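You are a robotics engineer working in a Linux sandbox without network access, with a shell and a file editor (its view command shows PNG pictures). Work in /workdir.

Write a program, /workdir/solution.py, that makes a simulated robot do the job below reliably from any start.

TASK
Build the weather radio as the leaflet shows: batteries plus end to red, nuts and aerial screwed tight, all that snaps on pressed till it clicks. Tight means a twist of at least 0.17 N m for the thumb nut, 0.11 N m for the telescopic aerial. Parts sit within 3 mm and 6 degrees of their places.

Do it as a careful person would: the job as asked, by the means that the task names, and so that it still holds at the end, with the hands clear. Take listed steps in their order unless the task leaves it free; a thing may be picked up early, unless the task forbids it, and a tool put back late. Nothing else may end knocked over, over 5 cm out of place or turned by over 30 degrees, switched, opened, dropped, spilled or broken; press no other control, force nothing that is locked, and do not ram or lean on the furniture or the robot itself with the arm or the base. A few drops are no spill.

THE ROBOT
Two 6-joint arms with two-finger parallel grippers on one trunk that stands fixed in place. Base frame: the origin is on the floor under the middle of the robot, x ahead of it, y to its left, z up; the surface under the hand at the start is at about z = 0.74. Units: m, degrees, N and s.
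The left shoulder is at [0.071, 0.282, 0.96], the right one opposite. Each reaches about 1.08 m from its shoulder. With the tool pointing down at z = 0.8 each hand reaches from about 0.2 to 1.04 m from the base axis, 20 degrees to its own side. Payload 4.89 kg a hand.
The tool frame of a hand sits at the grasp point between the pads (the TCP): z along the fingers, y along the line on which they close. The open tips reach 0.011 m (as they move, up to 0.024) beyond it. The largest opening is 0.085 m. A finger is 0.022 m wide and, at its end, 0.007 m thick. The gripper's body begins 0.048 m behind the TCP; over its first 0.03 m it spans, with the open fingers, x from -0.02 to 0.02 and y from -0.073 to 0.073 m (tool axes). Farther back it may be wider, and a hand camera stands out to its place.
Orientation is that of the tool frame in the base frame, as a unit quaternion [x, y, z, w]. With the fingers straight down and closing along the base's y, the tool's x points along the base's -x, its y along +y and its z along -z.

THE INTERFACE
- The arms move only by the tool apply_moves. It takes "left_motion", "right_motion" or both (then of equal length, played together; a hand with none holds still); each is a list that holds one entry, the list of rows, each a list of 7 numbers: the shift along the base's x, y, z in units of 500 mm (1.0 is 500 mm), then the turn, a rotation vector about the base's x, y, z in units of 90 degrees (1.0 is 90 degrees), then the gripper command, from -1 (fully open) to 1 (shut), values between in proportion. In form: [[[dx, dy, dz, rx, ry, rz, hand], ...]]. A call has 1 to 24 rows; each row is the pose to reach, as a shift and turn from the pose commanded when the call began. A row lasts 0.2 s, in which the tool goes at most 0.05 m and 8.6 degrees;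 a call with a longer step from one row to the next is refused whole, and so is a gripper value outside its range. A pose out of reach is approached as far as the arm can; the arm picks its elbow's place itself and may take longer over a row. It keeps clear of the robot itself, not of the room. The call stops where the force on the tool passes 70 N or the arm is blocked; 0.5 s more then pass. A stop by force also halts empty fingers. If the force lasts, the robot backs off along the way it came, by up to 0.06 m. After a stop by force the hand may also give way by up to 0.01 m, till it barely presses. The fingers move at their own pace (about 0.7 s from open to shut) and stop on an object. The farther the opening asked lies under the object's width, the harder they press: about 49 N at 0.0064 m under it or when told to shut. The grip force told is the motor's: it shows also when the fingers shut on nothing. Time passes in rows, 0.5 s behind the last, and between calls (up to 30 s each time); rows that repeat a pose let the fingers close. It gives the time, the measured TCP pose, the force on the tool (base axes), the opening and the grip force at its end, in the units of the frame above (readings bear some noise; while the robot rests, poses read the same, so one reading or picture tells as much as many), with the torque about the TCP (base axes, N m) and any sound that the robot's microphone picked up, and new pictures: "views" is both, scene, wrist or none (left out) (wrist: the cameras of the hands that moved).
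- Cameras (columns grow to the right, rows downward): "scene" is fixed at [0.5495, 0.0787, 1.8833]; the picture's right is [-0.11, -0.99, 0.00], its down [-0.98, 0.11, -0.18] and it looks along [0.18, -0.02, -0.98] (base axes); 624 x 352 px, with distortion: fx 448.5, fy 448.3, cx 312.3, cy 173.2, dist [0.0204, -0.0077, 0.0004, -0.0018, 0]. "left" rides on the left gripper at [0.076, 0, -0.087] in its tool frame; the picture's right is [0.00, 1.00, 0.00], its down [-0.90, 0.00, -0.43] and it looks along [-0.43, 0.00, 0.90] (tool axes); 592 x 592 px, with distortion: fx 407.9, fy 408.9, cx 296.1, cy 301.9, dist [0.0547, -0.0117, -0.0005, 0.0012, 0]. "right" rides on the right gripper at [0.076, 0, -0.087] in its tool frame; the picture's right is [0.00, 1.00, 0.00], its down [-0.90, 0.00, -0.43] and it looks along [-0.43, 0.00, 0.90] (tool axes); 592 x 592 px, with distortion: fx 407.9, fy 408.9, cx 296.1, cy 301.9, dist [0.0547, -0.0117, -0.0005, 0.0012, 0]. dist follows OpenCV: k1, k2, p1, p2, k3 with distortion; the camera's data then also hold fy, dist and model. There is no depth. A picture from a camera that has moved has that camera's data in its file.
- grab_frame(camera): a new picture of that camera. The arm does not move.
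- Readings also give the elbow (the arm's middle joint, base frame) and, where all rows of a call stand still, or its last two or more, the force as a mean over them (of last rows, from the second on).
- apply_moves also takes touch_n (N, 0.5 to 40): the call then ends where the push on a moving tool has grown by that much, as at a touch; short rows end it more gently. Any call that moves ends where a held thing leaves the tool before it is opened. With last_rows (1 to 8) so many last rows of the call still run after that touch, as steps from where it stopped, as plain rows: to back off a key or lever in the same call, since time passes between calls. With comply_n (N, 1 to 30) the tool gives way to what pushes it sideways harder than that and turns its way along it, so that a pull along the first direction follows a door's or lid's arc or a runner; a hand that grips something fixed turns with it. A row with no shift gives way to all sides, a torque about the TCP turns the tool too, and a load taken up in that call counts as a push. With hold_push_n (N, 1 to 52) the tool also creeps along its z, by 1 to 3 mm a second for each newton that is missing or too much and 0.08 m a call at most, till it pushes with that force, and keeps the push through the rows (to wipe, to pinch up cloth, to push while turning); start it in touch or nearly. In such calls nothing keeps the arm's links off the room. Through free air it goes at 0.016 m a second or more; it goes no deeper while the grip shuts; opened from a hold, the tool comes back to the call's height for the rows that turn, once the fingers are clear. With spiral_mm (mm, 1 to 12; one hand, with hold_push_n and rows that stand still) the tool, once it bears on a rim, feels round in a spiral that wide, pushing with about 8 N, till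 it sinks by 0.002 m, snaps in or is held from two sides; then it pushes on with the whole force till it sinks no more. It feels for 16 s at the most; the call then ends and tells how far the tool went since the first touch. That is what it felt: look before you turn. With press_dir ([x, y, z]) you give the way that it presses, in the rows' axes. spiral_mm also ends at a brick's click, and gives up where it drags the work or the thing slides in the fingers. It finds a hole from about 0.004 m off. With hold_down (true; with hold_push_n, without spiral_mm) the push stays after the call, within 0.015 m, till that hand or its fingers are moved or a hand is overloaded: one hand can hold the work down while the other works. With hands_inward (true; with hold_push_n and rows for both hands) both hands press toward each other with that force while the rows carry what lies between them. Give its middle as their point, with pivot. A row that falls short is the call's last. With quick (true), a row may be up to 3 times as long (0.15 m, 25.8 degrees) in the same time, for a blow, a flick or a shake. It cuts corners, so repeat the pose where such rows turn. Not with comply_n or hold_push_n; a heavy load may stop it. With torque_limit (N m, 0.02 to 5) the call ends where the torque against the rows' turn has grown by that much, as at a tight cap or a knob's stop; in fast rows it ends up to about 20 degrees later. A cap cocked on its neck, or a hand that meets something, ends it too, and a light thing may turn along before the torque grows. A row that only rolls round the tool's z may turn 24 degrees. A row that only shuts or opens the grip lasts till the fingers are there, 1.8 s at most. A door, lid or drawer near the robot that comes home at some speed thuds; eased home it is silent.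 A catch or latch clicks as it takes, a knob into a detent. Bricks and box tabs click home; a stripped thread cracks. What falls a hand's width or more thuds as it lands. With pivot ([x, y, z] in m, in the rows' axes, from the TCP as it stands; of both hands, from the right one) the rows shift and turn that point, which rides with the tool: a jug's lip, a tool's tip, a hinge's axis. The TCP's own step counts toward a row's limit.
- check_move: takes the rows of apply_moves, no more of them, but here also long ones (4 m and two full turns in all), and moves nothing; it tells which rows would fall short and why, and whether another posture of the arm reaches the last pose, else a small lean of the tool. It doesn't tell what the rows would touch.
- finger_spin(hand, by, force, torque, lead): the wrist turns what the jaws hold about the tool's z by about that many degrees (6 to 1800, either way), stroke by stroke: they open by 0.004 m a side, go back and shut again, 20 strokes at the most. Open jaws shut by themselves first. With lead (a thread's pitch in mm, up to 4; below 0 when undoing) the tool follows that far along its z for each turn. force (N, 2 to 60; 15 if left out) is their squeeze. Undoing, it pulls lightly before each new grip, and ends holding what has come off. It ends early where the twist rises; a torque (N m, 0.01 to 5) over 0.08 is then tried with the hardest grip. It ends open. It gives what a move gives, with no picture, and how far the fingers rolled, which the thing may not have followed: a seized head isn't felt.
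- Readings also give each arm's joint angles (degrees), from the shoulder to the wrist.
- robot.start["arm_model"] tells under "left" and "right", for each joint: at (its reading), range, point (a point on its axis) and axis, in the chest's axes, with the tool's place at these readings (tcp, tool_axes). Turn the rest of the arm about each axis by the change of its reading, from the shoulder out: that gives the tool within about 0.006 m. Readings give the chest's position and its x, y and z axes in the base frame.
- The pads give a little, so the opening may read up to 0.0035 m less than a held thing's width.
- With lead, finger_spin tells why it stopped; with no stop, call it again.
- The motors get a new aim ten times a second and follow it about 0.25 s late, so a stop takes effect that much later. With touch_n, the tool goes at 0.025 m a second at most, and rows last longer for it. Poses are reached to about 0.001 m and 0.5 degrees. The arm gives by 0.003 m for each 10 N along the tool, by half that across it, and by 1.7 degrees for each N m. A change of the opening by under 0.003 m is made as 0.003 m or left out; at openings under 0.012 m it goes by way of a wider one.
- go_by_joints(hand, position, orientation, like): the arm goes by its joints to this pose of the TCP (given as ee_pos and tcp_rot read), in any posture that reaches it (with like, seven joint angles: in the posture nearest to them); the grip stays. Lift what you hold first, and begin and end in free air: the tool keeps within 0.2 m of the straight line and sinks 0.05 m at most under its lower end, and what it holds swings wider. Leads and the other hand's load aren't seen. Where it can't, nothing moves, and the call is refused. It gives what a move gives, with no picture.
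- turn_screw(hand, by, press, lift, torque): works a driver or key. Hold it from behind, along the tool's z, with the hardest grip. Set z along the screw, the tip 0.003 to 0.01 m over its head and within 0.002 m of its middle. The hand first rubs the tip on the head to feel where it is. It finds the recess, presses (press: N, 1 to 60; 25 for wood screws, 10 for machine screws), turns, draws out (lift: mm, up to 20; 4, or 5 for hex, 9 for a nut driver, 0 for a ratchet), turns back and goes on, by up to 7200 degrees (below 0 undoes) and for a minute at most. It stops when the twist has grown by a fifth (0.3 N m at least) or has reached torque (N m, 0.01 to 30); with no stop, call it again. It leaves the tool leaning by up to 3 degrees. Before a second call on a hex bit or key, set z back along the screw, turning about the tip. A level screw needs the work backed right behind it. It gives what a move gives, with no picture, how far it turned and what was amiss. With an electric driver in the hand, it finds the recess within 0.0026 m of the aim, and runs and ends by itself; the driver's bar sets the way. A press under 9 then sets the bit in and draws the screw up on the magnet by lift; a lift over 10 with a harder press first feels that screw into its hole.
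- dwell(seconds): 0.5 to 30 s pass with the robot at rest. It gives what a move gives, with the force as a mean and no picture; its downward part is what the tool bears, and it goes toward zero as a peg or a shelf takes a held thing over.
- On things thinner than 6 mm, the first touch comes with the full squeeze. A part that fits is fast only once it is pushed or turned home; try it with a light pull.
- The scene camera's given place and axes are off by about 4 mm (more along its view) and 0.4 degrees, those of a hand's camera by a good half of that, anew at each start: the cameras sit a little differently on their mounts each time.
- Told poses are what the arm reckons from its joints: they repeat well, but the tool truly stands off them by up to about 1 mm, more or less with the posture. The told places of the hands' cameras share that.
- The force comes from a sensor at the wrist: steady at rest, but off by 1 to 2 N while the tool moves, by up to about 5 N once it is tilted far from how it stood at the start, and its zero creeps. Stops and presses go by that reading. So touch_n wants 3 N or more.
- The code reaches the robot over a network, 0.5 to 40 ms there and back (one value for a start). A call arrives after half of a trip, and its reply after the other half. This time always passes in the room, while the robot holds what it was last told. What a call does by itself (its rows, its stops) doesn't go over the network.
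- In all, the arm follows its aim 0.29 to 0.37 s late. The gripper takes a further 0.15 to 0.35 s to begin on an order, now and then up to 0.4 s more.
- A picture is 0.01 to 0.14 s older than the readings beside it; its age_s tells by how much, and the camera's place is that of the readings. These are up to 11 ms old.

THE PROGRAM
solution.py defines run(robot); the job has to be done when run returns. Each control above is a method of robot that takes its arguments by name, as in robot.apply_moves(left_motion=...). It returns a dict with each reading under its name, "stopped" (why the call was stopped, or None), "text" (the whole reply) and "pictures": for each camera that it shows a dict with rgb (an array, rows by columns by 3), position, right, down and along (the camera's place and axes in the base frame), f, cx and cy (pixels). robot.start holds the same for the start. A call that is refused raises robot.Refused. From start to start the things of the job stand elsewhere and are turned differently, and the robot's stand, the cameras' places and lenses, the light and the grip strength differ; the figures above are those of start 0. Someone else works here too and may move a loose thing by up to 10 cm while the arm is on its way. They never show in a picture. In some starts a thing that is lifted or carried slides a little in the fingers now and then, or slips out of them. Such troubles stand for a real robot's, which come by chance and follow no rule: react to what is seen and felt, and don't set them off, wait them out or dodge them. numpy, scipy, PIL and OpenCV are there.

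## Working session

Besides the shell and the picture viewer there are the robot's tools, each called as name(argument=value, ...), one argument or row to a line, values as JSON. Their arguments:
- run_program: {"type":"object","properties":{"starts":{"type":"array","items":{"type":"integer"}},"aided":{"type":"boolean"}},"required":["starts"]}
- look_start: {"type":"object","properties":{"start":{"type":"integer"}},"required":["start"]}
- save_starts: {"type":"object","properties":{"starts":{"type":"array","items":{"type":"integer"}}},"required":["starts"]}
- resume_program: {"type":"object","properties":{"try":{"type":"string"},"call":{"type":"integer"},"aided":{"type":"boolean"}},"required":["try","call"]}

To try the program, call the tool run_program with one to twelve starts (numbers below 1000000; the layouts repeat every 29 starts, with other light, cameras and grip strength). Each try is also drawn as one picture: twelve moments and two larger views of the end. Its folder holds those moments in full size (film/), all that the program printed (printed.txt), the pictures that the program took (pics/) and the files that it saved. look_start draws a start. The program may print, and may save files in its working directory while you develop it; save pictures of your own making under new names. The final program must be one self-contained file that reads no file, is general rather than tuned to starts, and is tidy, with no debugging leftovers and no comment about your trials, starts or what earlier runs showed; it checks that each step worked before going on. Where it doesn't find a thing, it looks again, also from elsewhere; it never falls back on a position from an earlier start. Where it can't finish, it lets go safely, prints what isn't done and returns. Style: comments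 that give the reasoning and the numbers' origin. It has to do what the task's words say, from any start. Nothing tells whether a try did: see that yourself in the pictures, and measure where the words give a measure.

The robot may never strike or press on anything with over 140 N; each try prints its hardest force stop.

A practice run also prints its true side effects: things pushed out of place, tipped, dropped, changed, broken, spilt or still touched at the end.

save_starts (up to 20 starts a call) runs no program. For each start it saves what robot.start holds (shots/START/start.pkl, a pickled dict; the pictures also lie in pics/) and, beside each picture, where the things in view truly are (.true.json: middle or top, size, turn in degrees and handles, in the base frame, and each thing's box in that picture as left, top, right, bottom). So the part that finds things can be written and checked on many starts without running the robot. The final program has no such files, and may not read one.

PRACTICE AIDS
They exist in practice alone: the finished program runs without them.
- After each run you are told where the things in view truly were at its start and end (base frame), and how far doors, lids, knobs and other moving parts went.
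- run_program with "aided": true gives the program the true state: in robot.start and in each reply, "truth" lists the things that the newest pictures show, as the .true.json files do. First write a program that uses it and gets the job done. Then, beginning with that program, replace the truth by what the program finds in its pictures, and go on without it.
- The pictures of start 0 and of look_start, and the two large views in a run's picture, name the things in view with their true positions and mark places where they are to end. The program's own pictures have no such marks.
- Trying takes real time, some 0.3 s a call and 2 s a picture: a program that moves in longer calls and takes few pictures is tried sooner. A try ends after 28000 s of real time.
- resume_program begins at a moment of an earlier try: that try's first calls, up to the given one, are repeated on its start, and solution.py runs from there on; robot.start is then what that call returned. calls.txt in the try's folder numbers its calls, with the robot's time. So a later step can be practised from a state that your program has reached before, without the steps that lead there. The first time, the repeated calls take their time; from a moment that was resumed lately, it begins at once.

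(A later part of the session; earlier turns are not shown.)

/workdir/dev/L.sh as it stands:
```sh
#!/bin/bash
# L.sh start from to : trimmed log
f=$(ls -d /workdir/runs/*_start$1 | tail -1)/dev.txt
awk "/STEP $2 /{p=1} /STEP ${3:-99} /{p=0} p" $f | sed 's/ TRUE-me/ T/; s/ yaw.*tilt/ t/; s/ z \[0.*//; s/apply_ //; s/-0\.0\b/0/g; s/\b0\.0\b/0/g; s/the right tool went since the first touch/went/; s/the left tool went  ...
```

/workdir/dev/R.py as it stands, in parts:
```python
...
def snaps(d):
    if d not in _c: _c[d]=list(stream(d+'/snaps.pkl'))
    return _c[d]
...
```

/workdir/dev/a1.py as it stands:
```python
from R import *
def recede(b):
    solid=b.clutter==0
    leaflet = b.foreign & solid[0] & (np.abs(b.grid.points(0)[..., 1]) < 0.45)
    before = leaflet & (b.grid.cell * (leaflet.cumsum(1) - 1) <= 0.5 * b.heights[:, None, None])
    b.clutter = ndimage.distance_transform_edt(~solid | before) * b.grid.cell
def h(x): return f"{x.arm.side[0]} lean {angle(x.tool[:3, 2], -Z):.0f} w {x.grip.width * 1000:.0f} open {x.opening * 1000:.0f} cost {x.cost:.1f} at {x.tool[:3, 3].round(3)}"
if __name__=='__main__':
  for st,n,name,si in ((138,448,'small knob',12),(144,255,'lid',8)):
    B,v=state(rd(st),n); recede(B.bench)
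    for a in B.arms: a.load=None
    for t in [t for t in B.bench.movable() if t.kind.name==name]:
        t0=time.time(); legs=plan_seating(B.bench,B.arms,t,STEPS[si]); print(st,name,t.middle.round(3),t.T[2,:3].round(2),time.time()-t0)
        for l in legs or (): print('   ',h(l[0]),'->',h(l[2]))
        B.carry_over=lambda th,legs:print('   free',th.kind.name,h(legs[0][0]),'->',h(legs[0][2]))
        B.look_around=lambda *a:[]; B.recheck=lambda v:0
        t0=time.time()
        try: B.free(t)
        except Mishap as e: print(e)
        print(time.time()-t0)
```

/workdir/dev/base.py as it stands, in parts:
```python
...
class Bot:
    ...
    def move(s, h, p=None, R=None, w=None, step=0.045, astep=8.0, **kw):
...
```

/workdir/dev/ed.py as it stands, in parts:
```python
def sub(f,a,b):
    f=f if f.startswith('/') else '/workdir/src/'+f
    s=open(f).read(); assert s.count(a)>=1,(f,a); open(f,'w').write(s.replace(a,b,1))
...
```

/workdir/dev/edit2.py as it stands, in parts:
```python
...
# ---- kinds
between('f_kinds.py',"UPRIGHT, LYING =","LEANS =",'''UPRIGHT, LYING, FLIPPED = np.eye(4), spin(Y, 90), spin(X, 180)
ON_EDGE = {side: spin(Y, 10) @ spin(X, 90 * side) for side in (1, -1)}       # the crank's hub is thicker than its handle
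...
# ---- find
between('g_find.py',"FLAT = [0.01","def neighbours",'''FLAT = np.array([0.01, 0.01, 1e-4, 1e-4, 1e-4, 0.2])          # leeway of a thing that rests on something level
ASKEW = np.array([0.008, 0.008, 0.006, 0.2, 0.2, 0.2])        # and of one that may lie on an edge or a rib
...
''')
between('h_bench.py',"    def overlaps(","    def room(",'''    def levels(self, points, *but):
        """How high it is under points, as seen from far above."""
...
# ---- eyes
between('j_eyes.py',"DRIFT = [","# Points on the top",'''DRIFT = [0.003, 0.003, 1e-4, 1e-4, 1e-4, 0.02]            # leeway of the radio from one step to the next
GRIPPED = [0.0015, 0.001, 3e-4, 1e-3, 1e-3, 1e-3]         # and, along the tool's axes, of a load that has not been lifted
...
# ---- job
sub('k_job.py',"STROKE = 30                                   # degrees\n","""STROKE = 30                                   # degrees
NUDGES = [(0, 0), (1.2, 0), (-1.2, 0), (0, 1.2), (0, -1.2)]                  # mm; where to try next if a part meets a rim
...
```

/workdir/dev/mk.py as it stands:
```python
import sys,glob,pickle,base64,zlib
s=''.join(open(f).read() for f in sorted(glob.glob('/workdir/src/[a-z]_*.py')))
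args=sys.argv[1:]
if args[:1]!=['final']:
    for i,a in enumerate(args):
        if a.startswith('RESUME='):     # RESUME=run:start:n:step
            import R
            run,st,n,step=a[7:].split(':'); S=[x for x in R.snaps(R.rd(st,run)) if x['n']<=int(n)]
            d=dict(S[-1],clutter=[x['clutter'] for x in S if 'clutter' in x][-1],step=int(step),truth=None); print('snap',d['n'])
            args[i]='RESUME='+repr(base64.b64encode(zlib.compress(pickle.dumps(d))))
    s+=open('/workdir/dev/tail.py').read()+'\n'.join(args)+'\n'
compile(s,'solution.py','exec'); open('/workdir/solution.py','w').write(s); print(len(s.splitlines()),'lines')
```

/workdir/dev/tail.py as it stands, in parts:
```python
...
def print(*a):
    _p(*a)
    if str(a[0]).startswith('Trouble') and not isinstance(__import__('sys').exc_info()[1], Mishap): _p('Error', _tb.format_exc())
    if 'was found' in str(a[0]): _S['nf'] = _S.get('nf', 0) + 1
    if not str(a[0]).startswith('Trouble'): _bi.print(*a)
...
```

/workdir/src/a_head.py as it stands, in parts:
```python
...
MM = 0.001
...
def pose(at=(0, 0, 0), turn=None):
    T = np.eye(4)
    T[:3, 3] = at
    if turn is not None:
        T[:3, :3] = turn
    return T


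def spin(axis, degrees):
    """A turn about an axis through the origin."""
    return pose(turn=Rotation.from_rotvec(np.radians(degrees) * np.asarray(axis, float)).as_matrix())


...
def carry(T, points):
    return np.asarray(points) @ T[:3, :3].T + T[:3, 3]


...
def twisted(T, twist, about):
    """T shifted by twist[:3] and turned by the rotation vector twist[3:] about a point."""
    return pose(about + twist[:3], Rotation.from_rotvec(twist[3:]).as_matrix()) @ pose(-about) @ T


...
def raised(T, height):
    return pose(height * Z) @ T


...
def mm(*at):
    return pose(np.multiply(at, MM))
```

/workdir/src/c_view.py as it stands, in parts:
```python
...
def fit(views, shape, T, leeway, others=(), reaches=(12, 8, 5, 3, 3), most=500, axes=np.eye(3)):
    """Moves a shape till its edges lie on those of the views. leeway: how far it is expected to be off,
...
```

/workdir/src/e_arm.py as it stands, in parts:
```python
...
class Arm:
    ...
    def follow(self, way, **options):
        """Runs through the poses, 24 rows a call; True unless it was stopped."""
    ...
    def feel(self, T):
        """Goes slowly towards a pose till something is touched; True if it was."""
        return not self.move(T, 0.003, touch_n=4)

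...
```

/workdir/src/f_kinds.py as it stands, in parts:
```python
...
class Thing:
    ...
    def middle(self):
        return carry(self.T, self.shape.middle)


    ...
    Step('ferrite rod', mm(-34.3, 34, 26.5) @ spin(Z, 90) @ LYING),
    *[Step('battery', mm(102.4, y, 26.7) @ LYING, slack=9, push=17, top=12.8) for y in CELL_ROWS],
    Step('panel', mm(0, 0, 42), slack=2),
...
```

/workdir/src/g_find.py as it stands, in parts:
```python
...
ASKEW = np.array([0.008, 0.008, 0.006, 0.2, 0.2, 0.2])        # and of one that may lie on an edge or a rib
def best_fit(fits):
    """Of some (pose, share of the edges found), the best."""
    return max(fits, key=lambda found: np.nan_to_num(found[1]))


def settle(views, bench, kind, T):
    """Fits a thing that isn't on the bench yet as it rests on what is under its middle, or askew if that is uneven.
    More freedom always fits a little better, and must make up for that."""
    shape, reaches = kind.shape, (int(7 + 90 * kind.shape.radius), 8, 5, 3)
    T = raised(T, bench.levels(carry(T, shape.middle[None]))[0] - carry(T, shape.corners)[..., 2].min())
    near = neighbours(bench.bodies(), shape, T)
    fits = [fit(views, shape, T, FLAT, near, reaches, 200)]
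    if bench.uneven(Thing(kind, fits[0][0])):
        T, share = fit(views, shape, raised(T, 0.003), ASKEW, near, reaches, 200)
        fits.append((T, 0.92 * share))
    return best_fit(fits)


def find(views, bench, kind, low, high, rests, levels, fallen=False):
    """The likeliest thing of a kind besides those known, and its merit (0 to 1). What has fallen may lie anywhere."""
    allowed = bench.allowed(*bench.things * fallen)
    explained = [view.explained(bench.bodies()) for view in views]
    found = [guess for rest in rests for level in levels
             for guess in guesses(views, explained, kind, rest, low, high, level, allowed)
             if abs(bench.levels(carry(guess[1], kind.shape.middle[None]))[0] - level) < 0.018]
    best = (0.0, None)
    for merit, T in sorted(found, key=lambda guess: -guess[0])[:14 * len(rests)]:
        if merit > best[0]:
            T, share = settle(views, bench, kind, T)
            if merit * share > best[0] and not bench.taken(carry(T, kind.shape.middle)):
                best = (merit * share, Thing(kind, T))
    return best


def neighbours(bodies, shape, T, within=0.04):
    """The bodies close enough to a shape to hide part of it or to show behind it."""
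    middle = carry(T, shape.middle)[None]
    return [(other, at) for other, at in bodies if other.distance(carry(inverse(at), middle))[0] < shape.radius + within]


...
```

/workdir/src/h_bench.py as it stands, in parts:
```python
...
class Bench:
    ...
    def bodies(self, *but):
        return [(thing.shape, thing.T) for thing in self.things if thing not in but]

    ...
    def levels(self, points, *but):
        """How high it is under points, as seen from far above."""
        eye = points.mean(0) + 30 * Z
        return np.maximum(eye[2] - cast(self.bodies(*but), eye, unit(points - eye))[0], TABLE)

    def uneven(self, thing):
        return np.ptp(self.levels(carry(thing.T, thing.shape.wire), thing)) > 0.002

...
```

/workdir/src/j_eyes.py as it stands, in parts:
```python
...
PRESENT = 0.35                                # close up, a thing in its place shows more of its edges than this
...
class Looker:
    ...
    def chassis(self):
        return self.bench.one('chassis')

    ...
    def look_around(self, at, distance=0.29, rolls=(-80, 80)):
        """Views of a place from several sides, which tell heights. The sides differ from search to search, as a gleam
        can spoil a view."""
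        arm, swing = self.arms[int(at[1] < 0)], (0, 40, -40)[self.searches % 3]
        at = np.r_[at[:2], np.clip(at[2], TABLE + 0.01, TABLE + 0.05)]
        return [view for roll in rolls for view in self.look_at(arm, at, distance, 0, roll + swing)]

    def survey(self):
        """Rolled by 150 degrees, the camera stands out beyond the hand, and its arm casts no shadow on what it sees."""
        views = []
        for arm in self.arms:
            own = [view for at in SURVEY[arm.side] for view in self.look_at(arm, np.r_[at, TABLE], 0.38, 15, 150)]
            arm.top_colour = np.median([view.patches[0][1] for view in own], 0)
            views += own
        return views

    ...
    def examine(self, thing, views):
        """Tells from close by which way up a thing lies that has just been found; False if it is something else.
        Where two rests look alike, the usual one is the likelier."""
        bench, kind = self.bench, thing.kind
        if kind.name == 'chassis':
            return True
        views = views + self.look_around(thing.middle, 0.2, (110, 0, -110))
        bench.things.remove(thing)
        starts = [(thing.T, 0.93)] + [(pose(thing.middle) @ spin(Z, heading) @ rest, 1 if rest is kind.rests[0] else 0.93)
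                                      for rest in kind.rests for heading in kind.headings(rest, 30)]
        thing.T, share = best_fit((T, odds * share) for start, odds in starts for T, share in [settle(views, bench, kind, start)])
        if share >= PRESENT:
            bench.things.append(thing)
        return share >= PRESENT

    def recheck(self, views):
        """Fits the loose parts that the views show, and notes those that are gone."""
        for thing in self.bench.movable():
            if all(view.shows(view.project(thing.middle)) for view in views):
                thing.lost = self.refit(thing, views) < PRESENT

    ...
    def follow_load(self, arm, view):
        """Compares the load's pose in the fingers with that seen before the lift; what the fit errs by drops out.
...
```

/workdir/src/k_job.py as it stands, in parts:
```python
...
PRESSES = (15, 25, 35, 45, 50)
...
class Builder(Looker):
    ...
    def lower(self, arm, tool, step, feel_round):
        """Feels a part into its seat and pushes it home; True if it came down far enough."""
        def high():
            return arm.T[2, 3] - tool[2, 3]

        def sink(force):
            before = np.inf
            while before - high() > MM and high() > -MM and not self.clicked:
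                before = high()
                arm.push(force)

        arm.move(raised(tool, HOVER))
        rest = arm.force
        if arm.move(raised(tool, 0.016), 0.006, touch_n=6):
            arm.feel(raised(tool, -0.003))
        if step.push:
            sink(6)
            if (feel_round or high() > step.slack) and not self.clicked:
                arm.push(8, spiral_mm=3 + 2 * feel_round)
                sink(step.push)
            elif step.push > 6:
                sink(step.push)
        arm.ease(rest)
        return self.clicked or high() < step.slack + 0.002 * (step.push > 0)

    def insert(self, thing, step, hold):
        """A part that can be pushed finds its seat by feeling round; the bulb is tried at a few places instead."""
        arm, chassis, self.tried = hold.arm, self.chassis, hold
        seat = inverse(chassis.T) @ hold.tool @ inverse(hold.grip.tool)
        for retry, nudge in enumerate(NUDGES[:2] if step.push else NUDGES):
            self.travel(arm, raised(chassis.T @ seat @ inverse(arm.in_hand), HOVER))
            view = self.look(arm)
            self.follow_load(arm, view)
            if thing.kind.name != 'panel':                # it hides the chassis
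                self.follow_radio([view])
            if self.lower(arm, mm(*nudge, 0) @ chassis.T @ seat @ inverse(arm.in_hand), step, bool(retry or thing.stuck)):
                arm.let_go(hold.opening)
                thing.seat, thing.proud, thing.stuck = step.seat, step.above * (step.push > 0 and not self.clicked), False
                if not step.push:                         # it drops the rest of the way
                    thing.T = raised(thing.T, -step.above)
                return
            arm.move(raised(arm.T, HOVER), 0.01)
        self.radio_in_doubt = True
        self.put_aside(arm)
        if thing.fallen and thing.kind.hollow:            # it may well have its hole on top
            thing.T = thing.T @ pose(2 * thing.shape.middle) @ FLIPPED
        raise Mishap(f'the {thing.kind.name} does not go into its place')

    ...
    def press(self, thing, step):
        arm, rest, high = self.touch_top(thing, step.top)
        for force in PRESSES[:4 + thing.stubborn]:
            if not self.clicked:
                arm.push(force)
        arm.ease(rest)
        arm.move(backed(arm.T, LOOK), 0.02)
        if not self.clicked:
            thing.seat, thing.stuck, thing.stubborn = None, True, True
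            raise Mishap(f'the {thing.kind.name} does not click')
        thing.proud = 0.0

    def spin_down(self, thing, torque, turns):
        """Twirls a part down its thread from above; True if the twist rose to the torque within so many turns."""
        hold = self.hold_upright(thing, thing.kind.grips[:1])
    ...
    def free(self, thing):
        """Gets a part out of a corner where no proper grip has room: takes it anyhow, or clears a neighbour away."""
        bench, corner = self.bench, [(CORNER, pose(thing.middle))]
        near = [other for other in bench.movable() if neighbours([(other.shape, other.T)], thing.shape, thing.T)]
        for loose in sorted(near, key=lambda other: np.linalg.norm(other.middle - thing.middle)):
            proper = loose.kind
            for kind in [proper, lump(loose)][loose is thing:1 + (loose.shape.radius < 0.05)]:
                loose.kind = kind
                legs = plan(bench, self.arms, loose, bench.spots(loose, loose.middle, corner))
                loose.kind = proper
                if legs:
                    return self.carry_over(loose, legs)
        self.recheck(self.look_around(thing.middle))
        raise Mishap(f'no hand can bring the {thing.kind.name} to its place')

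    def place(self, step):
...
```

```bash
cd /workdir/dev; cat > e.py <<'E'
from ed import *
# D: support level
sub('h_bench.py',"    def uneven(self, thing):",'''    def support(self, shape, T):
        """How high a thing would rest: a small one on what is under its middle, a wide one on the highest near that."""
        spread = 1 - 0.06 / shape.radius
        near = shape.middle + spread * (shape.wire - shape.middle) if spread > 0 else shape.middle[None]
        return self.levels(carry(T, near)).max()

    def uneven(self, thing):''')
sub('g_find.py',"bench.levels(carry(T, shape.middle[None]))[0] - carry","bench.support(shape, T) - carry")
sub('g_find.py',"abs(bench.levels(carry(guess[1], kind.shape.middle[None]))[0] - level)","abs(bench.support(kind.shape, guess[1]) - level)")
sub('g_find.py',"as it rests on what is under its middle, or","as it rests on what is under it, or")
# B: tipped fit
sub('g_find.py',"def find(views,",'''def fit_tipped(views, bench, thing):
    """Fits a thing that may lean on a rim or a rib, from starts tipped to all sides, and again from the best of them."""
    near, tip = neighbours(bench.bodies(thing), thing.shape, thing.T), min(0.3, 0.01 / thing.shape.radius)
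    T, share = fit(views, thing.shape, thing.T, ASKEW, near, most=200)
    for _ in range(2):
        starts = [twisted(T, np.r_[0, 0, 0, carry(spin(Z, heading), tip * X)], carry(T, thing.shape.middle))
                  for heading in range(0, 360, 60)]
        T, share = best_fit([(T, share)] + [fit(views, thing.shape, start, ASKEW, near, most=200) for start in starts])
    return T, share


def find(views,''')
sub('j_eyes.py',"""        if share >= PRESENT:
            bench.things.append(thing)
""","""        if bench.uneven(thing):
            T, tipped = fit_tipped(views, bench, thing)
            thing.T, share = best_fit([(thing.T, share), (T, 0.85 * tipped)])
        if share >= PRESENT:
            bench.things.append(thing)
""")
sub('k_job.py',"""        for force in PRESSES[:4 + thing.stubborn]:
""","""        for force in PRESSES[:1 if high > step.slack + 0.0035 else 4 + thing.stubborn]:       # never hard on a rim
""")
sub('k_job.py',"""            thing.seat, thing.stuck, thing.stubborn = None, True, True
            raise""","""            thing.seat, thing.stuck, thing.stubborn = None, True, True
            thing.T = raised(self.chassis.T @ step.seat, high)
            if high > 0.003:
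                thing.T, share = fit_tipped(self.look_closely(thing), self.bench, thing)
                thing.lost = thing.fallen = not share > PRESENT
            raise""")
sub('j_eyes.py',"views = views + self.look_around(thing.middle, 0.2, (110, 0, -110))","views = views + self.look_closely(thing)")
sub('j_eyes.py',"    def survey(self):","""    def look_closely(self, thing):
        return self.look_around(thing.middle, 0.2, (110, 0, -110))

    def survey(self):""")
sub('k_job.py',"""        self.recheck(self.look_around(thing.middle))
        raise""","""        self.recheck(self.look_around(thing.middle))
        thing.stuck = False                               # if it can't be lifted from its seat, it is pressed again
        raise""")
# C: bulb
sub('k_job.py',"""            self.follow_load(arm, view)
            if thing.kind.name != 'panel':""","""            if thing.kind.name != 'bulb':                 # the fingers hide most of it
                self.follow_load(arm, view)
            if thing.kind.name != 'panel':""")
# A: battery
sub('k_job.py',"""        if arm.move(raised(tool, 0.016), 0.006, touch_n=6):
            arm.feel(raised(tool, -0.003))
""","""        if step.kind.name == 'battery':
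            # Over 14 mm high, its minus end is on the black contact, and a push would swing it in the fingers.
            for _ in range(4):
                if arm.feel(raised(tool, -0.003)) and high() > 0.014:
                    tool = pose(MM * self.chassis.T[:3, 0]) @ tool
                    arm.follow([raised(arm.T, 0.005), raised(tool, high() + 0.005)])
                else:
                    break
        elif arm.move(raised(tool, 0.016), 0.006, touch_n=6):
            arm.feel(raised(tool, -0.003))
""")
sub('f_kinds.py',"mm(102.4, y, 26.7)","mm(102.7, y, 26.7)")
E
python e.py; python mk.py RESUME=028:169:550:15
```

```text
snap 550
2096 lines
```

resume_program(
  try="028_start169",
  call=550,
  aided=true,
)

```text
start 169: the program ran to its end; ended at 1704 s after 126 calls; force stops 0; side effects: none; picture: runs/031_start169/film.png
truly, at the start (base frame, m): radio chassis middle [0.815, -0.005, 0.769], turned -90.0 degrees; loudspeaker middle [0.73, -0.424, 0.756], turned -35.0 degrees; dynamo middle [0.816, -0.454, 0.766], turned 59.0 degrees; tuner board middle [0.737, 0.222, 0.76], turned -96.0 degrees; radio panel middle [0.885, 0.297, 0.754], turned -82.0 degrees; ferrite rod middle [0.708, -0.096, 0.748], turned -78.0 degrees; radio battery middle [0.94, 0.04, 0.753], turned -95.0 degrees; radio battery middle [0.848, -0.279, 0.758], turned 1.0 degrees; radio battery middle [0.777, -0.213, 0.753], turned 80.0 degrees; battery lid middle [1.043, -0.316, 0.752], turned 3.0 degrees; thumb nut middle [0.675, 0.253, 0.748], turned 26.0 degrees; thumb nut middle [0.652, -0.431, 0.748], turned -111.0 degrees; telescopic aerial middle [0.667, -0.346, 0.815], turned -103.0 degrees; small knob middle [0.674, 0.141, 0.749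], turned -90.0 degrees; small knob middle [0.979, -0.146, 0.749], turned 105.0 degrees; tuning knob middle [0.656, 0.034, 0.749], turned -126.0 degrees
truly, at the end (base frame, m): radio chassis middle [0.814, -0.004, 0.769], turned -91.0 degrees; radio panel middle [0.815, 0.034, 0.796], turned -91.0 degrees; battery lid middle [0.811, -0.106, 0.789], turned 88.0 degrees; thumb nut middle [0.806, 0.118, 0.794], turned -3.0 degrees; thumb nut middle [0.8, -0.049, 0.794], turned -100.0 degrees; telescopic aerial middle [0.879, 0.116, 0.853], turned 148.0 degrees; small knob middle [0.771, 0.092, 0.796], turned -45.0 degrees; small knob middle [0.77, 0.049, 0.796], turned 28.0 degrees; tuning knob middle [0.769, -0.001, 0.796], turned -176.0 degrees; winding crank middle [0.85, -0.035, 0.802], turned -91.0 degrees; lamp dome middle [0.755, -0.048, 0.799], turned 138.0 degrees; parts rest middle [0.68, -0.289, 0.75], turned -103.0 degrees; check valve middle [0.68, -0.675, 0.751], turned -90.0 degrees; pump knob middle [0.76, -0.58, 0.754], turned -90.0 degrees
The radio is built.
```

```bash
cd /workdir; W=150 dev/L.sh 169 15 16 | head -70
```

```text
[0] STEP 15 bulb cpu 2 t 0
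[0] approach bulb r lean 0 w 0 open 0 cost 0 at [0.756 -0.046 0.836]
[3] refit chassis 1 0.86 [-0.1 -0.5 0][0 0 0] 
[5] r {'touch_': 4} at [756.7 -46.3 835.9] F [-0.4 -0.1 1.9] tz 0.01 w 0 | touch
[5] top high 8.2 z 835.9
[6] r {'hold_p': 15} at [756.7 -46.3 835.4] F [-3.2 -1.5 14.5] tz 0 w 0 | 
[8] eased z 835.9 F [-0.5 -0.5 0.5]
[16] Trouble: the bulb does not click.
[16] RECOVER
[16] STEP 15 bulb cpu 5 t 1416
[16] take bulb l lean 16 w 14 open 36 cost 0.2 at [0.753 -0.047 0.825]
[19] refit bulb 1 0.99 [-1.0 0.7 0.3][-0.3 -0.1 0.1] T [1.0 0 1.0] t 30
[21] refit bulb 2 0.98 [0.1 0 0.7][0.1 0.1 -0.1] T [1.0 0 0] t 30
[23] gripped 13.2 F [-0.1 0.3 0.7]
[24] sight 0.79 [0 0 0][0 0 0] T [1.0 0 0] t 30
[25] insert bulb l lean 45 w 14 open 36 cost 1.3 at [0.746 -0.063 0.818]
[27] refit chassis 1 0.79 [-1.1 0.5 0][0 0 -0.1] 
[30] eased z 815.5 F [0.2 0 0.4]
[30] lowered True [0 0 -2.4][-0.1 0.2 -0.1] F [-1.9 1.7 0.2] []
[33] refit chassis 1 0.78 [0.3 0.7 0][0 0 0.1] 
[33] inspect bulb 0.99 [-0.5 -0.1 0.5][0.4 -0.2 0] T [0 0 2.0] t 0
[33] approach bulb l lean 0 w 0 open 0 cost 0 at [0.756 -0.045 0.836]
[35] refit chassis 1 0.83 [0.6 -1.0 0][0 0 -0.1] 
[37] l {'touch_': 4} at [756.3 -46.7 828.8] F [0.6 0.4 1.5] tz 0.01 w 0 | touch
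[37] top high 1.1 z 828.8
[38] l {'hold_p': 15} at [757.3 -46.4 828.4] F [0.3 0.6 14.8] tz 0.01 w 0 | 
[39] l {'hold_p': 25} at [757.3 -46.8 827.6] F [-2.6 1.7 23.8] tz 0.01 w 0 | heard: snap
[41] eased z 827.7 F [0 0.1 0.9]
```

```bash
cd /workdir/dev; python mk.py RESUME=028:171:251:7 STOP_AT=8
```

```text
snap 248
2097 lines
```

resume_program(
  try="028_start171",
  call=251,
  aided=true,
)

```text
start 171: the program ran to its end; ended at 557 s after 32 calls; force stops 0; side effects: none; picture: runs/032_start171/film.png
truly, at the start (base frame, m): radio chassis middle [0.81, -0.005, 0.769], turned -88.0 degrees; loudspeaker middle [0.73, -0.2, 0.756], turned -160.0 degrees; dynamo middle [0.802, -0.455, 0.766], turned 154.0 degrees; tuner board middle [0.708, 0.353, 0.76], turned -94.0 degrees; radio panel middle [0.869, 0.326, 0.754], turned -100.0 degrees; ferrite rod middle [0.756, -0.318, 0.748], turned 10.0 degrees; radio battery middle [0.941, 0.011, 0.753], turned -94.0 degrees; radio battery middle [0.811, -0.227, 0.758], turned 99.0 degrees; radio battery middle [0.937, -0.064, 0.753], turned -6.0 degrees; battery lid middle [0.952, -0.256, 0.752], turned -178.0 degrees; thumb nut middle [0.667, -0.02, 0.748], turned 72.0 degrees; thumb nut middle [0.999, -0.068, 0.748], turned 96.0 degrees; telescopic aerial middle [0.632, -0.285, 0.815], turned -95.0 degrees; small knob middle [0.933, 0.124, 0.749], turned -153.0 degrees; small knob middle [0.683, 0.048, 0.749], turned -54.0 degrees; tuning knob middle [0.687, 0.124, 0.749], turned 156.0 degrees
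truly, at the end (base frame, m): radio chassis middle [0.81, -0.005, 0.769], turned -88.0 degrees; dynamo middle [0.847, -0.024, 0.772], turned -178.0 degrees; tuner board middle [0.763, 0.042, 0.778], turned -88.0 degrees; radio panel middle [0.808, 0.034, 0.796], turned -88.0 degrees; radio battery middle [0.857, -0.105, 0.767], turned -88.0 degrees; radio battery middle [0.771, -0.108, 0.767], turned -88.0 degrees; radio battery middle [0.814, -0.106, 0.767], turned -88.0 degrees; battery lid middle [0.952, -0.256, 0.752], turned -178.0 degrees; thumb nut middle [0.667, -0.02, 0.748], turned 72.0 degrees; thumb nut middle [0.999, -0.068, 0.748], turned 96.0 degrees; telescopic aerial middle [0.632, -0.285, 0.815], turned -95.0 degrees; small knob middle [0.933, 0.124, 0.749], turned -153.0 degrees; small knob middle [0.683, 0.048, 0.749], turned -54.0 degrees; tuning knob middle [0.687, 0.124, 0.749], turned 156.0 degrees; winding crank middle [0.611, 0.197, 0.749], turned -116.0 degrees; alert lamp middle [0.696, -0.276, 0.747], turned -89.0 degrees
The radio is built.
```

```bash
cd /workdir; W=150 dev/L.sh 171 7 8 | head -40; head -12 $(ls -d runs/*_start171 | tail -1)/dev.txt | cut -c1-150; cd dev; python mk.py RESUME=028:175:356:6 STOP_AT=7
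```

```text
[10] STEP 7 panel cpu 18 t 506
[10] take panel l lean 0 w 12 open 34 cost 0.1 at [0.801 0.041 0.837]
[13] refit panel 1 0.81 [0.3 -0.1 0.1][0 0 0] T [-1.0 -1.0 0] t 0
[15] refit panel 2 0.79 [0.1 -0.1 0.1][0 0 0] T [-1.0 -1.0 0] t 0
[17] gripped 12.0 F [-0.3 0.5 0]
[18] sight 0.70 [-0.1 0.3 0.1][0 0 0] T [-1.0 0 0] t 0
[19] insert panel l lean 0 w 12 open 34 cost 0.1 at [0.813 0.034 0.82]
[21] sight 0.71 [0.1 0 0.1][0 0 -0.1] T [-2.0 0 0] t 0
[24] l {'touch_': 4} at [812.5 34.4 834.1] F [-0.1 0.3 -1.9] tz 0 w 0.012 | touch
[25] l {'hold_p': 6} at [812.9 34.1 822.4] F [0 0.5 -1.1] tz 0.02 w 0.012 | 
[26] l {'hold_p': 6} at [813.1 34.3 819.5] F [-0.2 1.0 5.5] tz 0.1 w 0.012 | 
[27] l {'hold_p': 6} at [812.8 34.3 819.5] F [1.2 0.4 5.7] tz -0.16 w 0.012 | 
[28] eased z 819.7 F [0.7 -0.6 0.5]
[28] lowered True [-0.1 0.7 -0.1][0 0.1 0.2] F [0.6 0.2 -1.3] []
[31] inspect panel 0.83 [0.1 0.2 0.2][0.1 0 0] T [-2.0 -1.0 0] t 0
[32] The radio is built.
[32] END cpu 19
[0] RECOVER
[0] SEARCH panel
[4]   refit tuning knob 2 share 0.65 [0.5 -1.2 -0.0][0.0 -0.0 0.0]  TRUE-me [-2.0 0.0 1.0] yaw 156.0 tilt 0 z [0.74, 0.757]
[4]   refit cap 2 share 0.92 [0.2 -1.0 -0.0][0.0 -0.0 0.0] 
[4]   refit small knob 2 share 0.64 [1.1 -0.1 -0.0][-0.0 0.0 -0.0]  TRUE-me [-2.0 -1.0 1.0] yaw -54.0 tilt 0 z [0.74, 0.757]
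[4]   find panel 0.55 [0.798 0.042 0.813][0.0 0.0 1.0] TRUE-me [-1.0 -1.0 0.0] yaw -88.0 tilt 0 z [0.799, 0.827]
[10]   examined panel True [0.798 0.042 0.813] up [-0.0 0.0 1.0]  TRUE-me [-1.0 -1.0 0.0] yaw -88.0 tilt 0 z [0.799, 0.827]
[10] STEP 7 panel cpu 18 t 506
[10]  take panel l lean 0 w 12 open 34 cost 0.1 at [0.801 0.041 0.837]
[13]   refit panel 1 share 0.81 [0.3 -0.1 0.1][-0.0 0.0 0.0]  TRUE-me [-1.0 -1.0 0.0] yaw -88.0 tilt 0 z [0.799, 0.827]
[15]   refit panel 2 share 0.79 [0.1 -0.1 0.1][0.0 0.0 -0.0]  TRUE-me [-1.0 -1.0 -0.0] yaw -88.0 tilt 0 z [0.799, 0.827]
[17]   gripped 12.0 F [-0.3 0.5 0.0]
snap 356
2097 lines
```

resume_program(
  try="028_start175",
  call=356,
  aided=true,
)

```text
start 175: the program ran to its end; ended at 861 s after 96 calls; force stops 0; side effects: none; picture: runs/033_start175/film.png
truly, at the start (base frame, m): radio chassis middle [0.908, 0.037, 0.769], turned 92.0 degrees; loudspeaker middle [0.726, -0.133, 0.756], turned -87.0 degrees; dynamo middle [0.65, -0.354, 0.766], turned -14.0 degrees; tuner board middle [0.745, 0.282, 0.76], turned -91.0 degrees; radio panel middle [0.903, 0.398, 0.754], turned -10.0 degrees; ferrite rod middle [0.719, 0.108, 0.748], turned 38.0 degrees; radio battery middle [0.779, 0.037, 0.753], turned 88.0 degrees; radio battery middle [0.646, 0.015, 0.753], turned 91.0 degrees; radio battery middle [0.844, -0.393, 0.753], turned 132.0 degrees; battery lid middle [1.027, -0.305, 0.752], turned 143.0 degrees; thumb nut middle [0.677, 0.323, 0.748], turned -12.0 degrees; thumb nut middle [0.787, 0.094, 0.748], turned 153.0 degrees; telescopic aerial middle [0.64, -0.27, 0.815], turned -88.0 degrees; small knob middle [0.649, 0.122, 0.749], turned 55.0 degrees; small knob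 middle [0.691, 0.189, 0.749], turned 53.0 degrees; tuning knob middle [0.708, -0.009, 0.749], turned 60.0 degrees
truly, at the end (base frame, m): radio chassis middle [0.811, 0.042, 0.769], turned 83.0 degrees; loudspeaker middle [0.776, -0.044, 0.762], turned -33.0 degrees; dynamo middle [0.778, 0.066, 0.772], turned -7.0 degrees; tuner board middle [0.851, -0.011, 0.778], turned 84.0 degrees; radio panel middle [0.903, 0.398, 0.754], turned -10.0 degrees; ferrite rod middle [0.774, 0.013, 0.767], turned -7.0 degrees; radio battery middle [0.823, 0.143, 0.767], turned 83.0 degrees; radio battery middle [0.866, 0.138, 0.767], turned 83.0 degrees; radio battery middle [0.78, 0.148, 0.767], turned 83.0 degrees; battery lid middle [1.027, -0.305, 0.752], turned 143.0 degrees; thumb nut middle [0.677, 0.323, 0.748], turned -12.0 degrees; thumb nut middle [0.73, 0.419, 0.748], turned 122.0 degrees; telescopic aerial middle [0.64, -0.27, 0.815], turned -88.0 degrees; small knob middle [0.649, 0.122, 0.749], turned 55.0 degrees; small knob middle [0.691, 0.189, 0.749], turned 53.0 degrees; tuning knob middle [0.66, -0.071, 0.749], turned 46.0 degrees
The radio is built.
```

```bash
cd /workdir; W=150 dev/L.sh 175 6 7 | head -60
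```

```text
[0] STEP 6 battery cpu 2 t 0
[0] approach battery r lean 12 w 0 open 0 cost 0.2 at [0.78 0.134 0.818]
[2] refit chassis 1 0.52 [0.5 1.0 0][0 0 -0.1] 
[4] r {'touch_': 4} at [781.4 139.2 820.8] F [0.1 0.7 2.0] tz 0 w 0 | touch
[4] top high 18.5 z 820.8
[5] r {'hold_p': 15} at [781.5 139.0 820.6] F [-1.4 2.6 15.6] tz -0.03 w 0 | 
[6] eased z 820.6 F [0.2 3.0 1.2]
[14] Trouble: the battery does not click.
[14] RECOVER
[14] STEP 6 battery cpu 3 t 696
[14] take battery l lean 15 w 25 open 33 cost 0.7 at [0.782 0.145 0.796]
[16] refit battery 1 0.75 [0.1 0.9 0.6][-2.7 0.4 0.2] T [1.0 -1.0 -1.0] t 32
[18] refit battery 2 0.68 [0 -1.1 -0.6][-3.8 0.5 0.3] T [1.0 0 0] t 32
[20] gripped 25.2 F [1.3 2.6 0.4]
[21] sight 0.33 [0.1 0.2 0.1][0 0 0] T [0 0 0] t 32
[22] insert battery l lean 15 w 25 open 33 cost 0.7 at [0.781 0.141 0.786]
[26] sight 0.61 [1.2 0 -1.5][0 3.7 0.1] T [0 2.0 -1.0] t 8
[26] refit chassis 1 0.48 [-2.0 -2.6 0][0 0 -0.1] 
[28] l {'touch_': 4} at [779.1 137.7 804.9] F [-1.0 0.2 -2.1] tz -0.03 w 0.0252 | touch
[30] l {'touch_': 4} at [779.0 138.4 804.8] F [-1.4 -0.2 -1.6] tz -0.03 w 0.0252 | touch
[32] l {'touch_': 4} at [778.7 140.0 805.6] F [-0.4 0.5 -1.2] tz 0 w 0.0252 | touch
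[34] l {'touch_': 4} at [779.3 140.3 805.6] F [-1.9 -0.3 -1.6] tz -0.05 w 0.0252 | touch
[36] l {'hold_p': 6} at [779.3 142.5 805.8] F [-3.2 0.9 5.2] tz 0 w 0.0252 | 
[37] l {'hold_p': 6} at [779.3 142.5 805.8] F [-3.2 0.7 5.4] tz 0 w 0.0252 | 
[38] l {'hold_p': 8, 'spiral': 5} at [778.6 143.3 799.6] F [-2.2 -1.7 6.7] tz 0.39 w 0.0252 | went: [-0.0007, 0.0008, -0.0063]
[39] l {'hold_p': 17} at [778.6 143.3 799.5] F [-4.6 -0.5 16.1] tz 0.37 w 0.0252 | 
[41] eased z 799.4 F [-0.5 -2.8 1.5]
[41] lowered False [5.4 1.5 13.7][-0.4 0.3 -2.5] F [-1.9 -2.4 0.4] []
[44] sight 0.29 [0.5 0.2 0.8][0 2.0 0] T [0 1.0 0] t 18
[44] SLID [0.5 0.2 0.8][0 2.0 0] T [0 0 1.0] t 18
[44] refit chassis 1 0.51 [-1.6 7.0 0][0 0 -0.6] 
[46] l {'touch_': 4} at [779.7 144.8 801.4] F [-1.1 -1.2 -0.9] tz -0.02 w 0.0252 | touch
[48] l {'touch_': 4} at [779.2 145.9 801.5] F [-1.2 -1.4 -0.5] tz -0.02 w 0.0252 | touch
[50] l {'touch_': 4} at [779.2 147.4 802.0] F [-2.1 -0.1 0.4] tz -0.03 w 0.0252 | touch
[52] l {'touch_': 4} at [779.5 148.7 802.3] F [-0.8 -0.3 -0.8] tz -0.01 w 0.0252 | touch
[54] l {'hold_p': 6} at [780.7 149.1 802.0] F [-2.9 0.2 5.6] tz 0.02 w 0.0252 | 
[55] l {'hold_p': 6} at [780.7 149.1 802.0] F [-2.6 0.3 5.4] tz 0.02 w 0.0252 | 
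[56] l {'hold_p': 8, 'spiral': 5} at [781.6 145.3 796.5] F [1.7 5.6 6.8] tz 0.01 w 0.0252 | went: [0.001, -0.004, -0.0057]
[57] l {'hold_p': 17} at [781.6 145.2 796.5] F [-0.8 7.1 14.7] tz 0 w 0.0252 | 
[59] eased z 796.7 F [3.0 5.5 1.9]
[59] lowered True [0.2 -0.9 10.3][-0.6 0.5 -3.7] F [2.1 5.2 0.2] []
[62] refit chassis 1 0.51 [0.4 -0.5 0][0 0 -0.2] 
[62] inspect battery 0.36 [1.8 -0.1 3.2][0 2.7 1.4] T [2.0 1.0 11.0] t 26
[62] approach battery l lean 0 w 0 open 0 cost 0 at [0.779 0.148 0.811]
[64] refit chassis 1 0.52 [0.9 -0.3 0][0 0 -0.1] 
[66] l {'touch_': 4} at [780.6 147.9 815.7] F [0.2 0.9 -0.7] tz 0.02 w 0 | touch
[66] top high 12.8 z 815.7
[67] l {'hold_p': 15} at [781.4 147.5 815.2] F [-2.2 -0.8 14.2] tz 0 w 0 | 
[69] eased z 815.3 F [0.3 -3.3 1.7]
[76] Trouble: the battery does not click.
[76] RECOVER
[76] STEP 6 battery cpu 9 t 824
[76] take battery l lean 11 w 25 open 33 cost 0.6 at [0.779 0.144 0.797]
[78] refit battery 1 0.82 [-0.4 0.4 -0.8][0.9 0.1 -0.5] T [1.0 1.0 -1.0] t 30
[80] refit battery 2 0.76 [0.2 -0.3 -0.4][0.1 0 0] T [1.0 1.0 -1.0] t 30
[82] gripped 25.2 F [-0.5 -0.8 -0.1]
[83] sight 0.54 [-0.6 0.2 0.1][0 0 0] T [1.0 1.0 -1.0] t 30
[84] insert battery l lean 15 w 25 open 33 cost 0.7 at [0.781 0.151 0.786]
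[86] sight 0.57 [-0.2 0.1 0.9][0.1 0.8 0.3] T [0 0 0] t 16
[86] refit chassis 1 0.48 [-0.5 -0.4 0][0 0 0.1] 
```

```bash
cd /workdir/dev; OPENBLAS_NUM_THREADS=1 python R.py 175:26:chassis 175:86:chassis
```

```text
(no output)
```

View /workdir/dev/m.png

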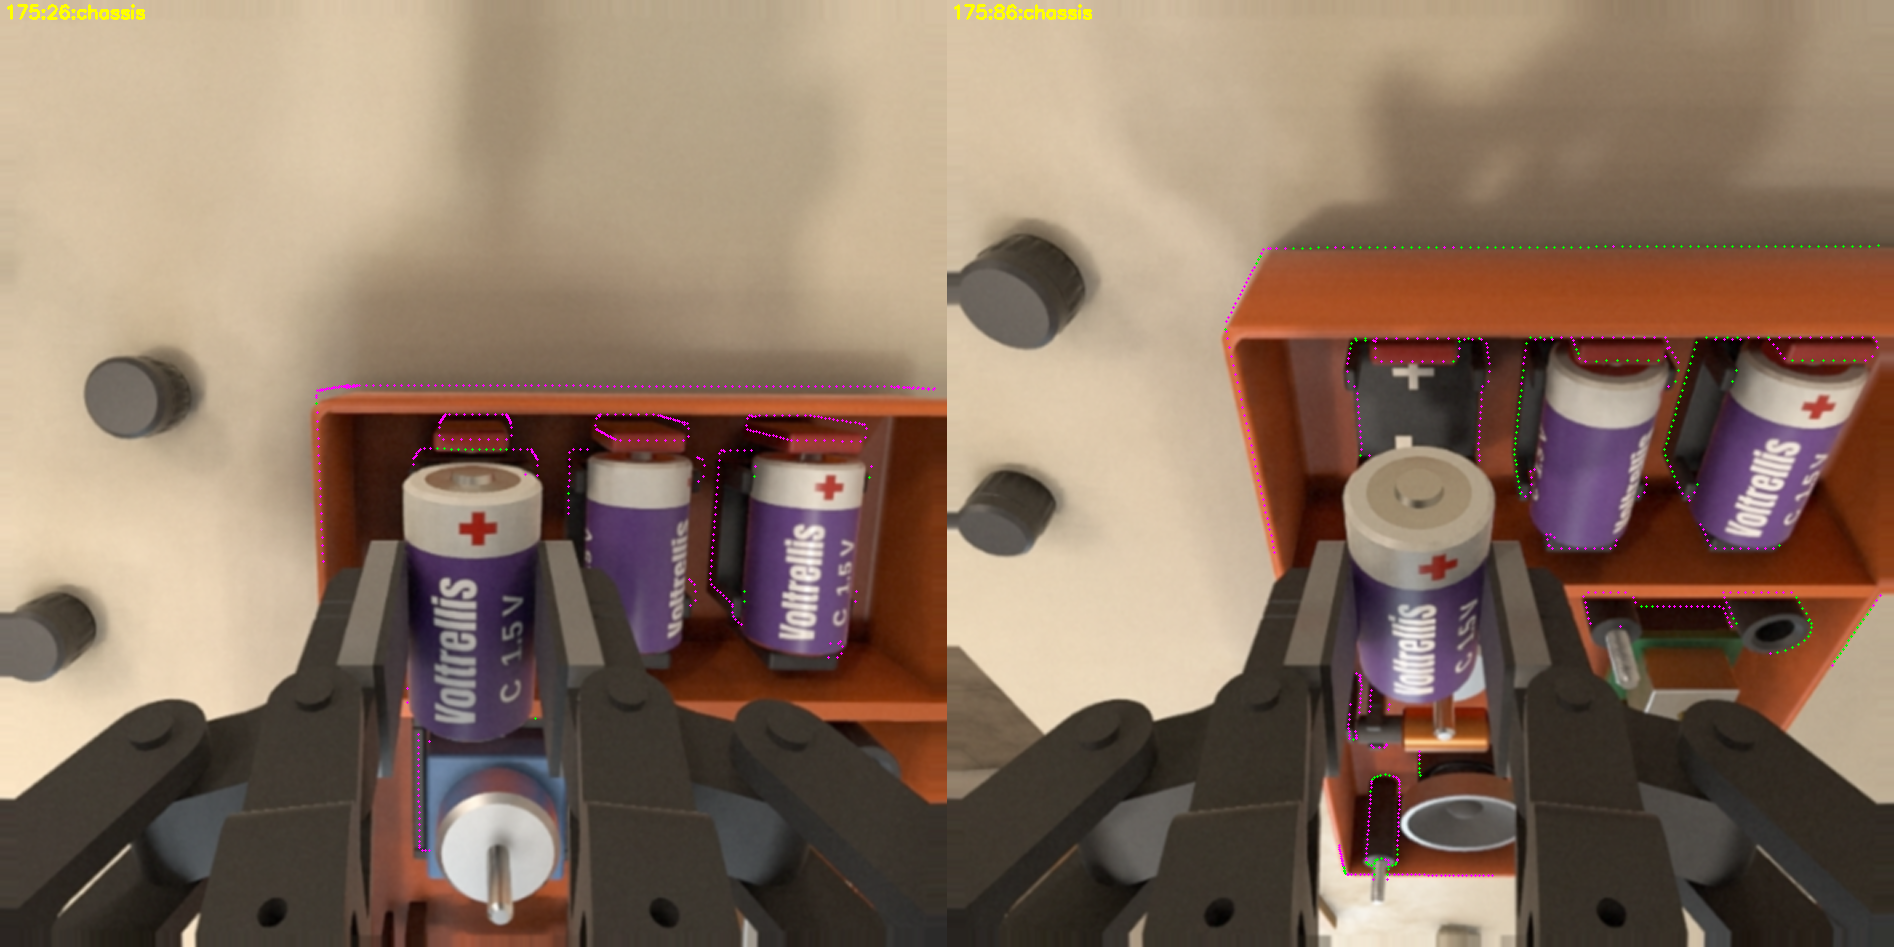

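```bash
cd /workdir/dev; cat > a7.py <<'E'
from a5 import *
d=rd(sys.argv[1],sys.argv[2]); S=snaps(d); lo,hi=map(int,sys.argv[3:5])
for s,s2 in zip(S,S[1:]):
    if not lo<=s['n']<=hi: continue
    tr=[x for x in s['truth'] if x['name']=='radio chassis']; T=[t[1] for t in s2['things'] if t[0]=='chassis']
    if tr and T: print(s['n'],s['side'][0],tr[0]['centre'],tr[0]['yaw'],'me after',T[0][:2,3].round(4),round(yaw(T[0]),1),[ (x['centre'],x['tilt']) for x in s['truth'] if x['name']=='radio battery' and x['centre'][2]>0.77])
E
python a7.py 175 033 0 100; python a7.py 175 028 270 360
```

```text
2 r [0.812, 0.037, 0.769] 84.0 me after [0.8129 0.037 ] 84.0 [([0.78, 0.138, 0.777], 32)]
10 l [0.812, 0.037, 0.769] 84.0 me after [0.8129 0.037 ] 84.0 [([0.78, 0.138, 0.777], 32)]
12 l [0.812, 0.037, 0.769] 84.0 me after [0.8129 0.037 ] 84.0 [([0.78, 0.138, 0.777], 32)]
14 l [0.812, 0.037, 0.769] 84.0 me after [0.8129 0.037 ] 84.0 [([0.78, 0.138, 0.777], 32)]
16 l [0.812, 0.037, 0.769] 84.0 me after [0.8129 0.037 ] 84.0 [([0.78, 0.138, 0.777], 32)]
18 l [0.812, 0.037, 0.769] 84.0 me after [0.8129 0.037 ] 84.0 [([0.78, 0.138, 0.777], 32)]
21 l [0.812, 0.037, 0.769] 84.0 me after [0.8129 0.037 ] 84.0 [([0.78, 0.138, 0.777], 32)]
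26 l [0.812, 0.037, 0.769] 84.0 me after [0.811  0.0344] 83.9 [([0.781, 0.145, 0.81], 8)]
44 l [0.81, 0.043, 0.769] 83.0 me after [0.8094 0.0414] 83.3 [([0.779, 0.142, 0.811], 18)]
62 l [0.811, 0.042, 0.769] 83.0 me after [0.8098 0.0409] 83.1 [([0.781, 0.149, 0.777], 26)]
64 l [0.811, 0.042, 0.769] 83.0 me after [0.8107 0.0406] 83.0 [([0.781, 0.149, 0.777], 26)]
72 l [0.811, 0.042, 0.769] 83.0 me after [0.8107 0.0406] 83.0 [([0.782, 0.15, 0.776], 30)]
74 l [0.811, 0.042, 0.769] 83.0 me after [0.8107 0.0406] 83.0 [([0.782, 0.15, 0.776], 30)]
76 l [0.811, 0.042, 0.769] 83.0 me after [0.8107 0.0406] 83.0 [([0.782, 0.15, 0.776], 30)]
78 l [0.811, 0.042, 0.769] 83.0 me after [0.8107 0.0406] 83.0 [([0.782, 0.15, 0.776], 30)]
80 l [0.811, 0.042, 0.769] 83.0 me after [0.8107 0.0406] 83.0 [([0.782, 0.15, 0.776], 30)]
83 l [0.811, 0.042, 0.769] 83.0 me after [0.8107 0.0406] 83.0 [([0.782, 0.15, 0.776], 30)]
86 l [0.811, 0.042, 0.769] 83.0 me after [0.8103 0.0402] 83.2 [([0.781, 0.148, 0.811], 16)]
274 l [0.813, 0.037, 0.769] 84.0 me after [0.8125 0.0362] 83.9 []
283 l [0.813, 0.037, 0.769] 84.0 me after [0.8123 0.0357] 83.9 []
285 l [0.813, 0.037, 0.769] 84.0 me after [0.8123 0.0357] 83.9 []
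287 l [0.813, 0.037, 0.769] 84.0 me after [0.8123 0.0357] 83.9 []
289 l [0.813, 0.037, 0.769] 84.0 me after [0.8123 0.0357] 83.9 []
292 l [0.813, 0.037, 0.769] 84.0 me after [0.8123 0.0357] 83.9 []
297 l [0.813, 0.037, 0.769] 84.0 me after [0.8103 0.0342] 83.8 [([0.866, 0.133, 0.809], 1)]
307 l [0.812, 0.037, 0.769] 84.0 me after [0.8098 0.0343] 83.5 []
309 l [0.812, 0.037, 0.769] 84.0 me after [0.8098 0.0343] 83.5 []
311 l [0.812, 0.037, 0.769] 84.0 me after [0.8098 0.0343] 83.5 []
314 l [0.812, 0.037, 0.769] 84.0 me after [0.8098 0.0343] 83.5 []
319 l [0.812, 0.037, 0.769] 84.0 me after [0.8111 0.0339] 83.8 [([0.822, 0.136, 0.811], 68)]
331 l [0.812, 0.036, 0.769] 84.0 me after [0.8108 0.0339] 83.8 []
334 r [0.812, 0.036, 0.769] 84.0 me after [0.8108 0.0339] 83.8 []
336 r [0.812, 0.036, 0.769] 84.0 me after [0.8108 0.0339] 83.8 []
339 r [0.812, 0.036, 0.769] 84.0 me after [0.8108 0.0339] 83.8 []
344 r [0.812, 0.036, 0.769] 84.0 me after [0.8125 0.0359] 84.1 [([0.779, 0.138, 0.81], 0)]
356 r [0.812, 0.037, 0.769] 84.0 me after [0.8132 0.0372] 83.8 [([0.78, 0.138, 0.777], 32)]
359 l [0.812, 0.037, 0.769] 84.0 me after [0.8118 0.0348] 83.7 [([0.78, 0.138, 0.777], 32)]
```

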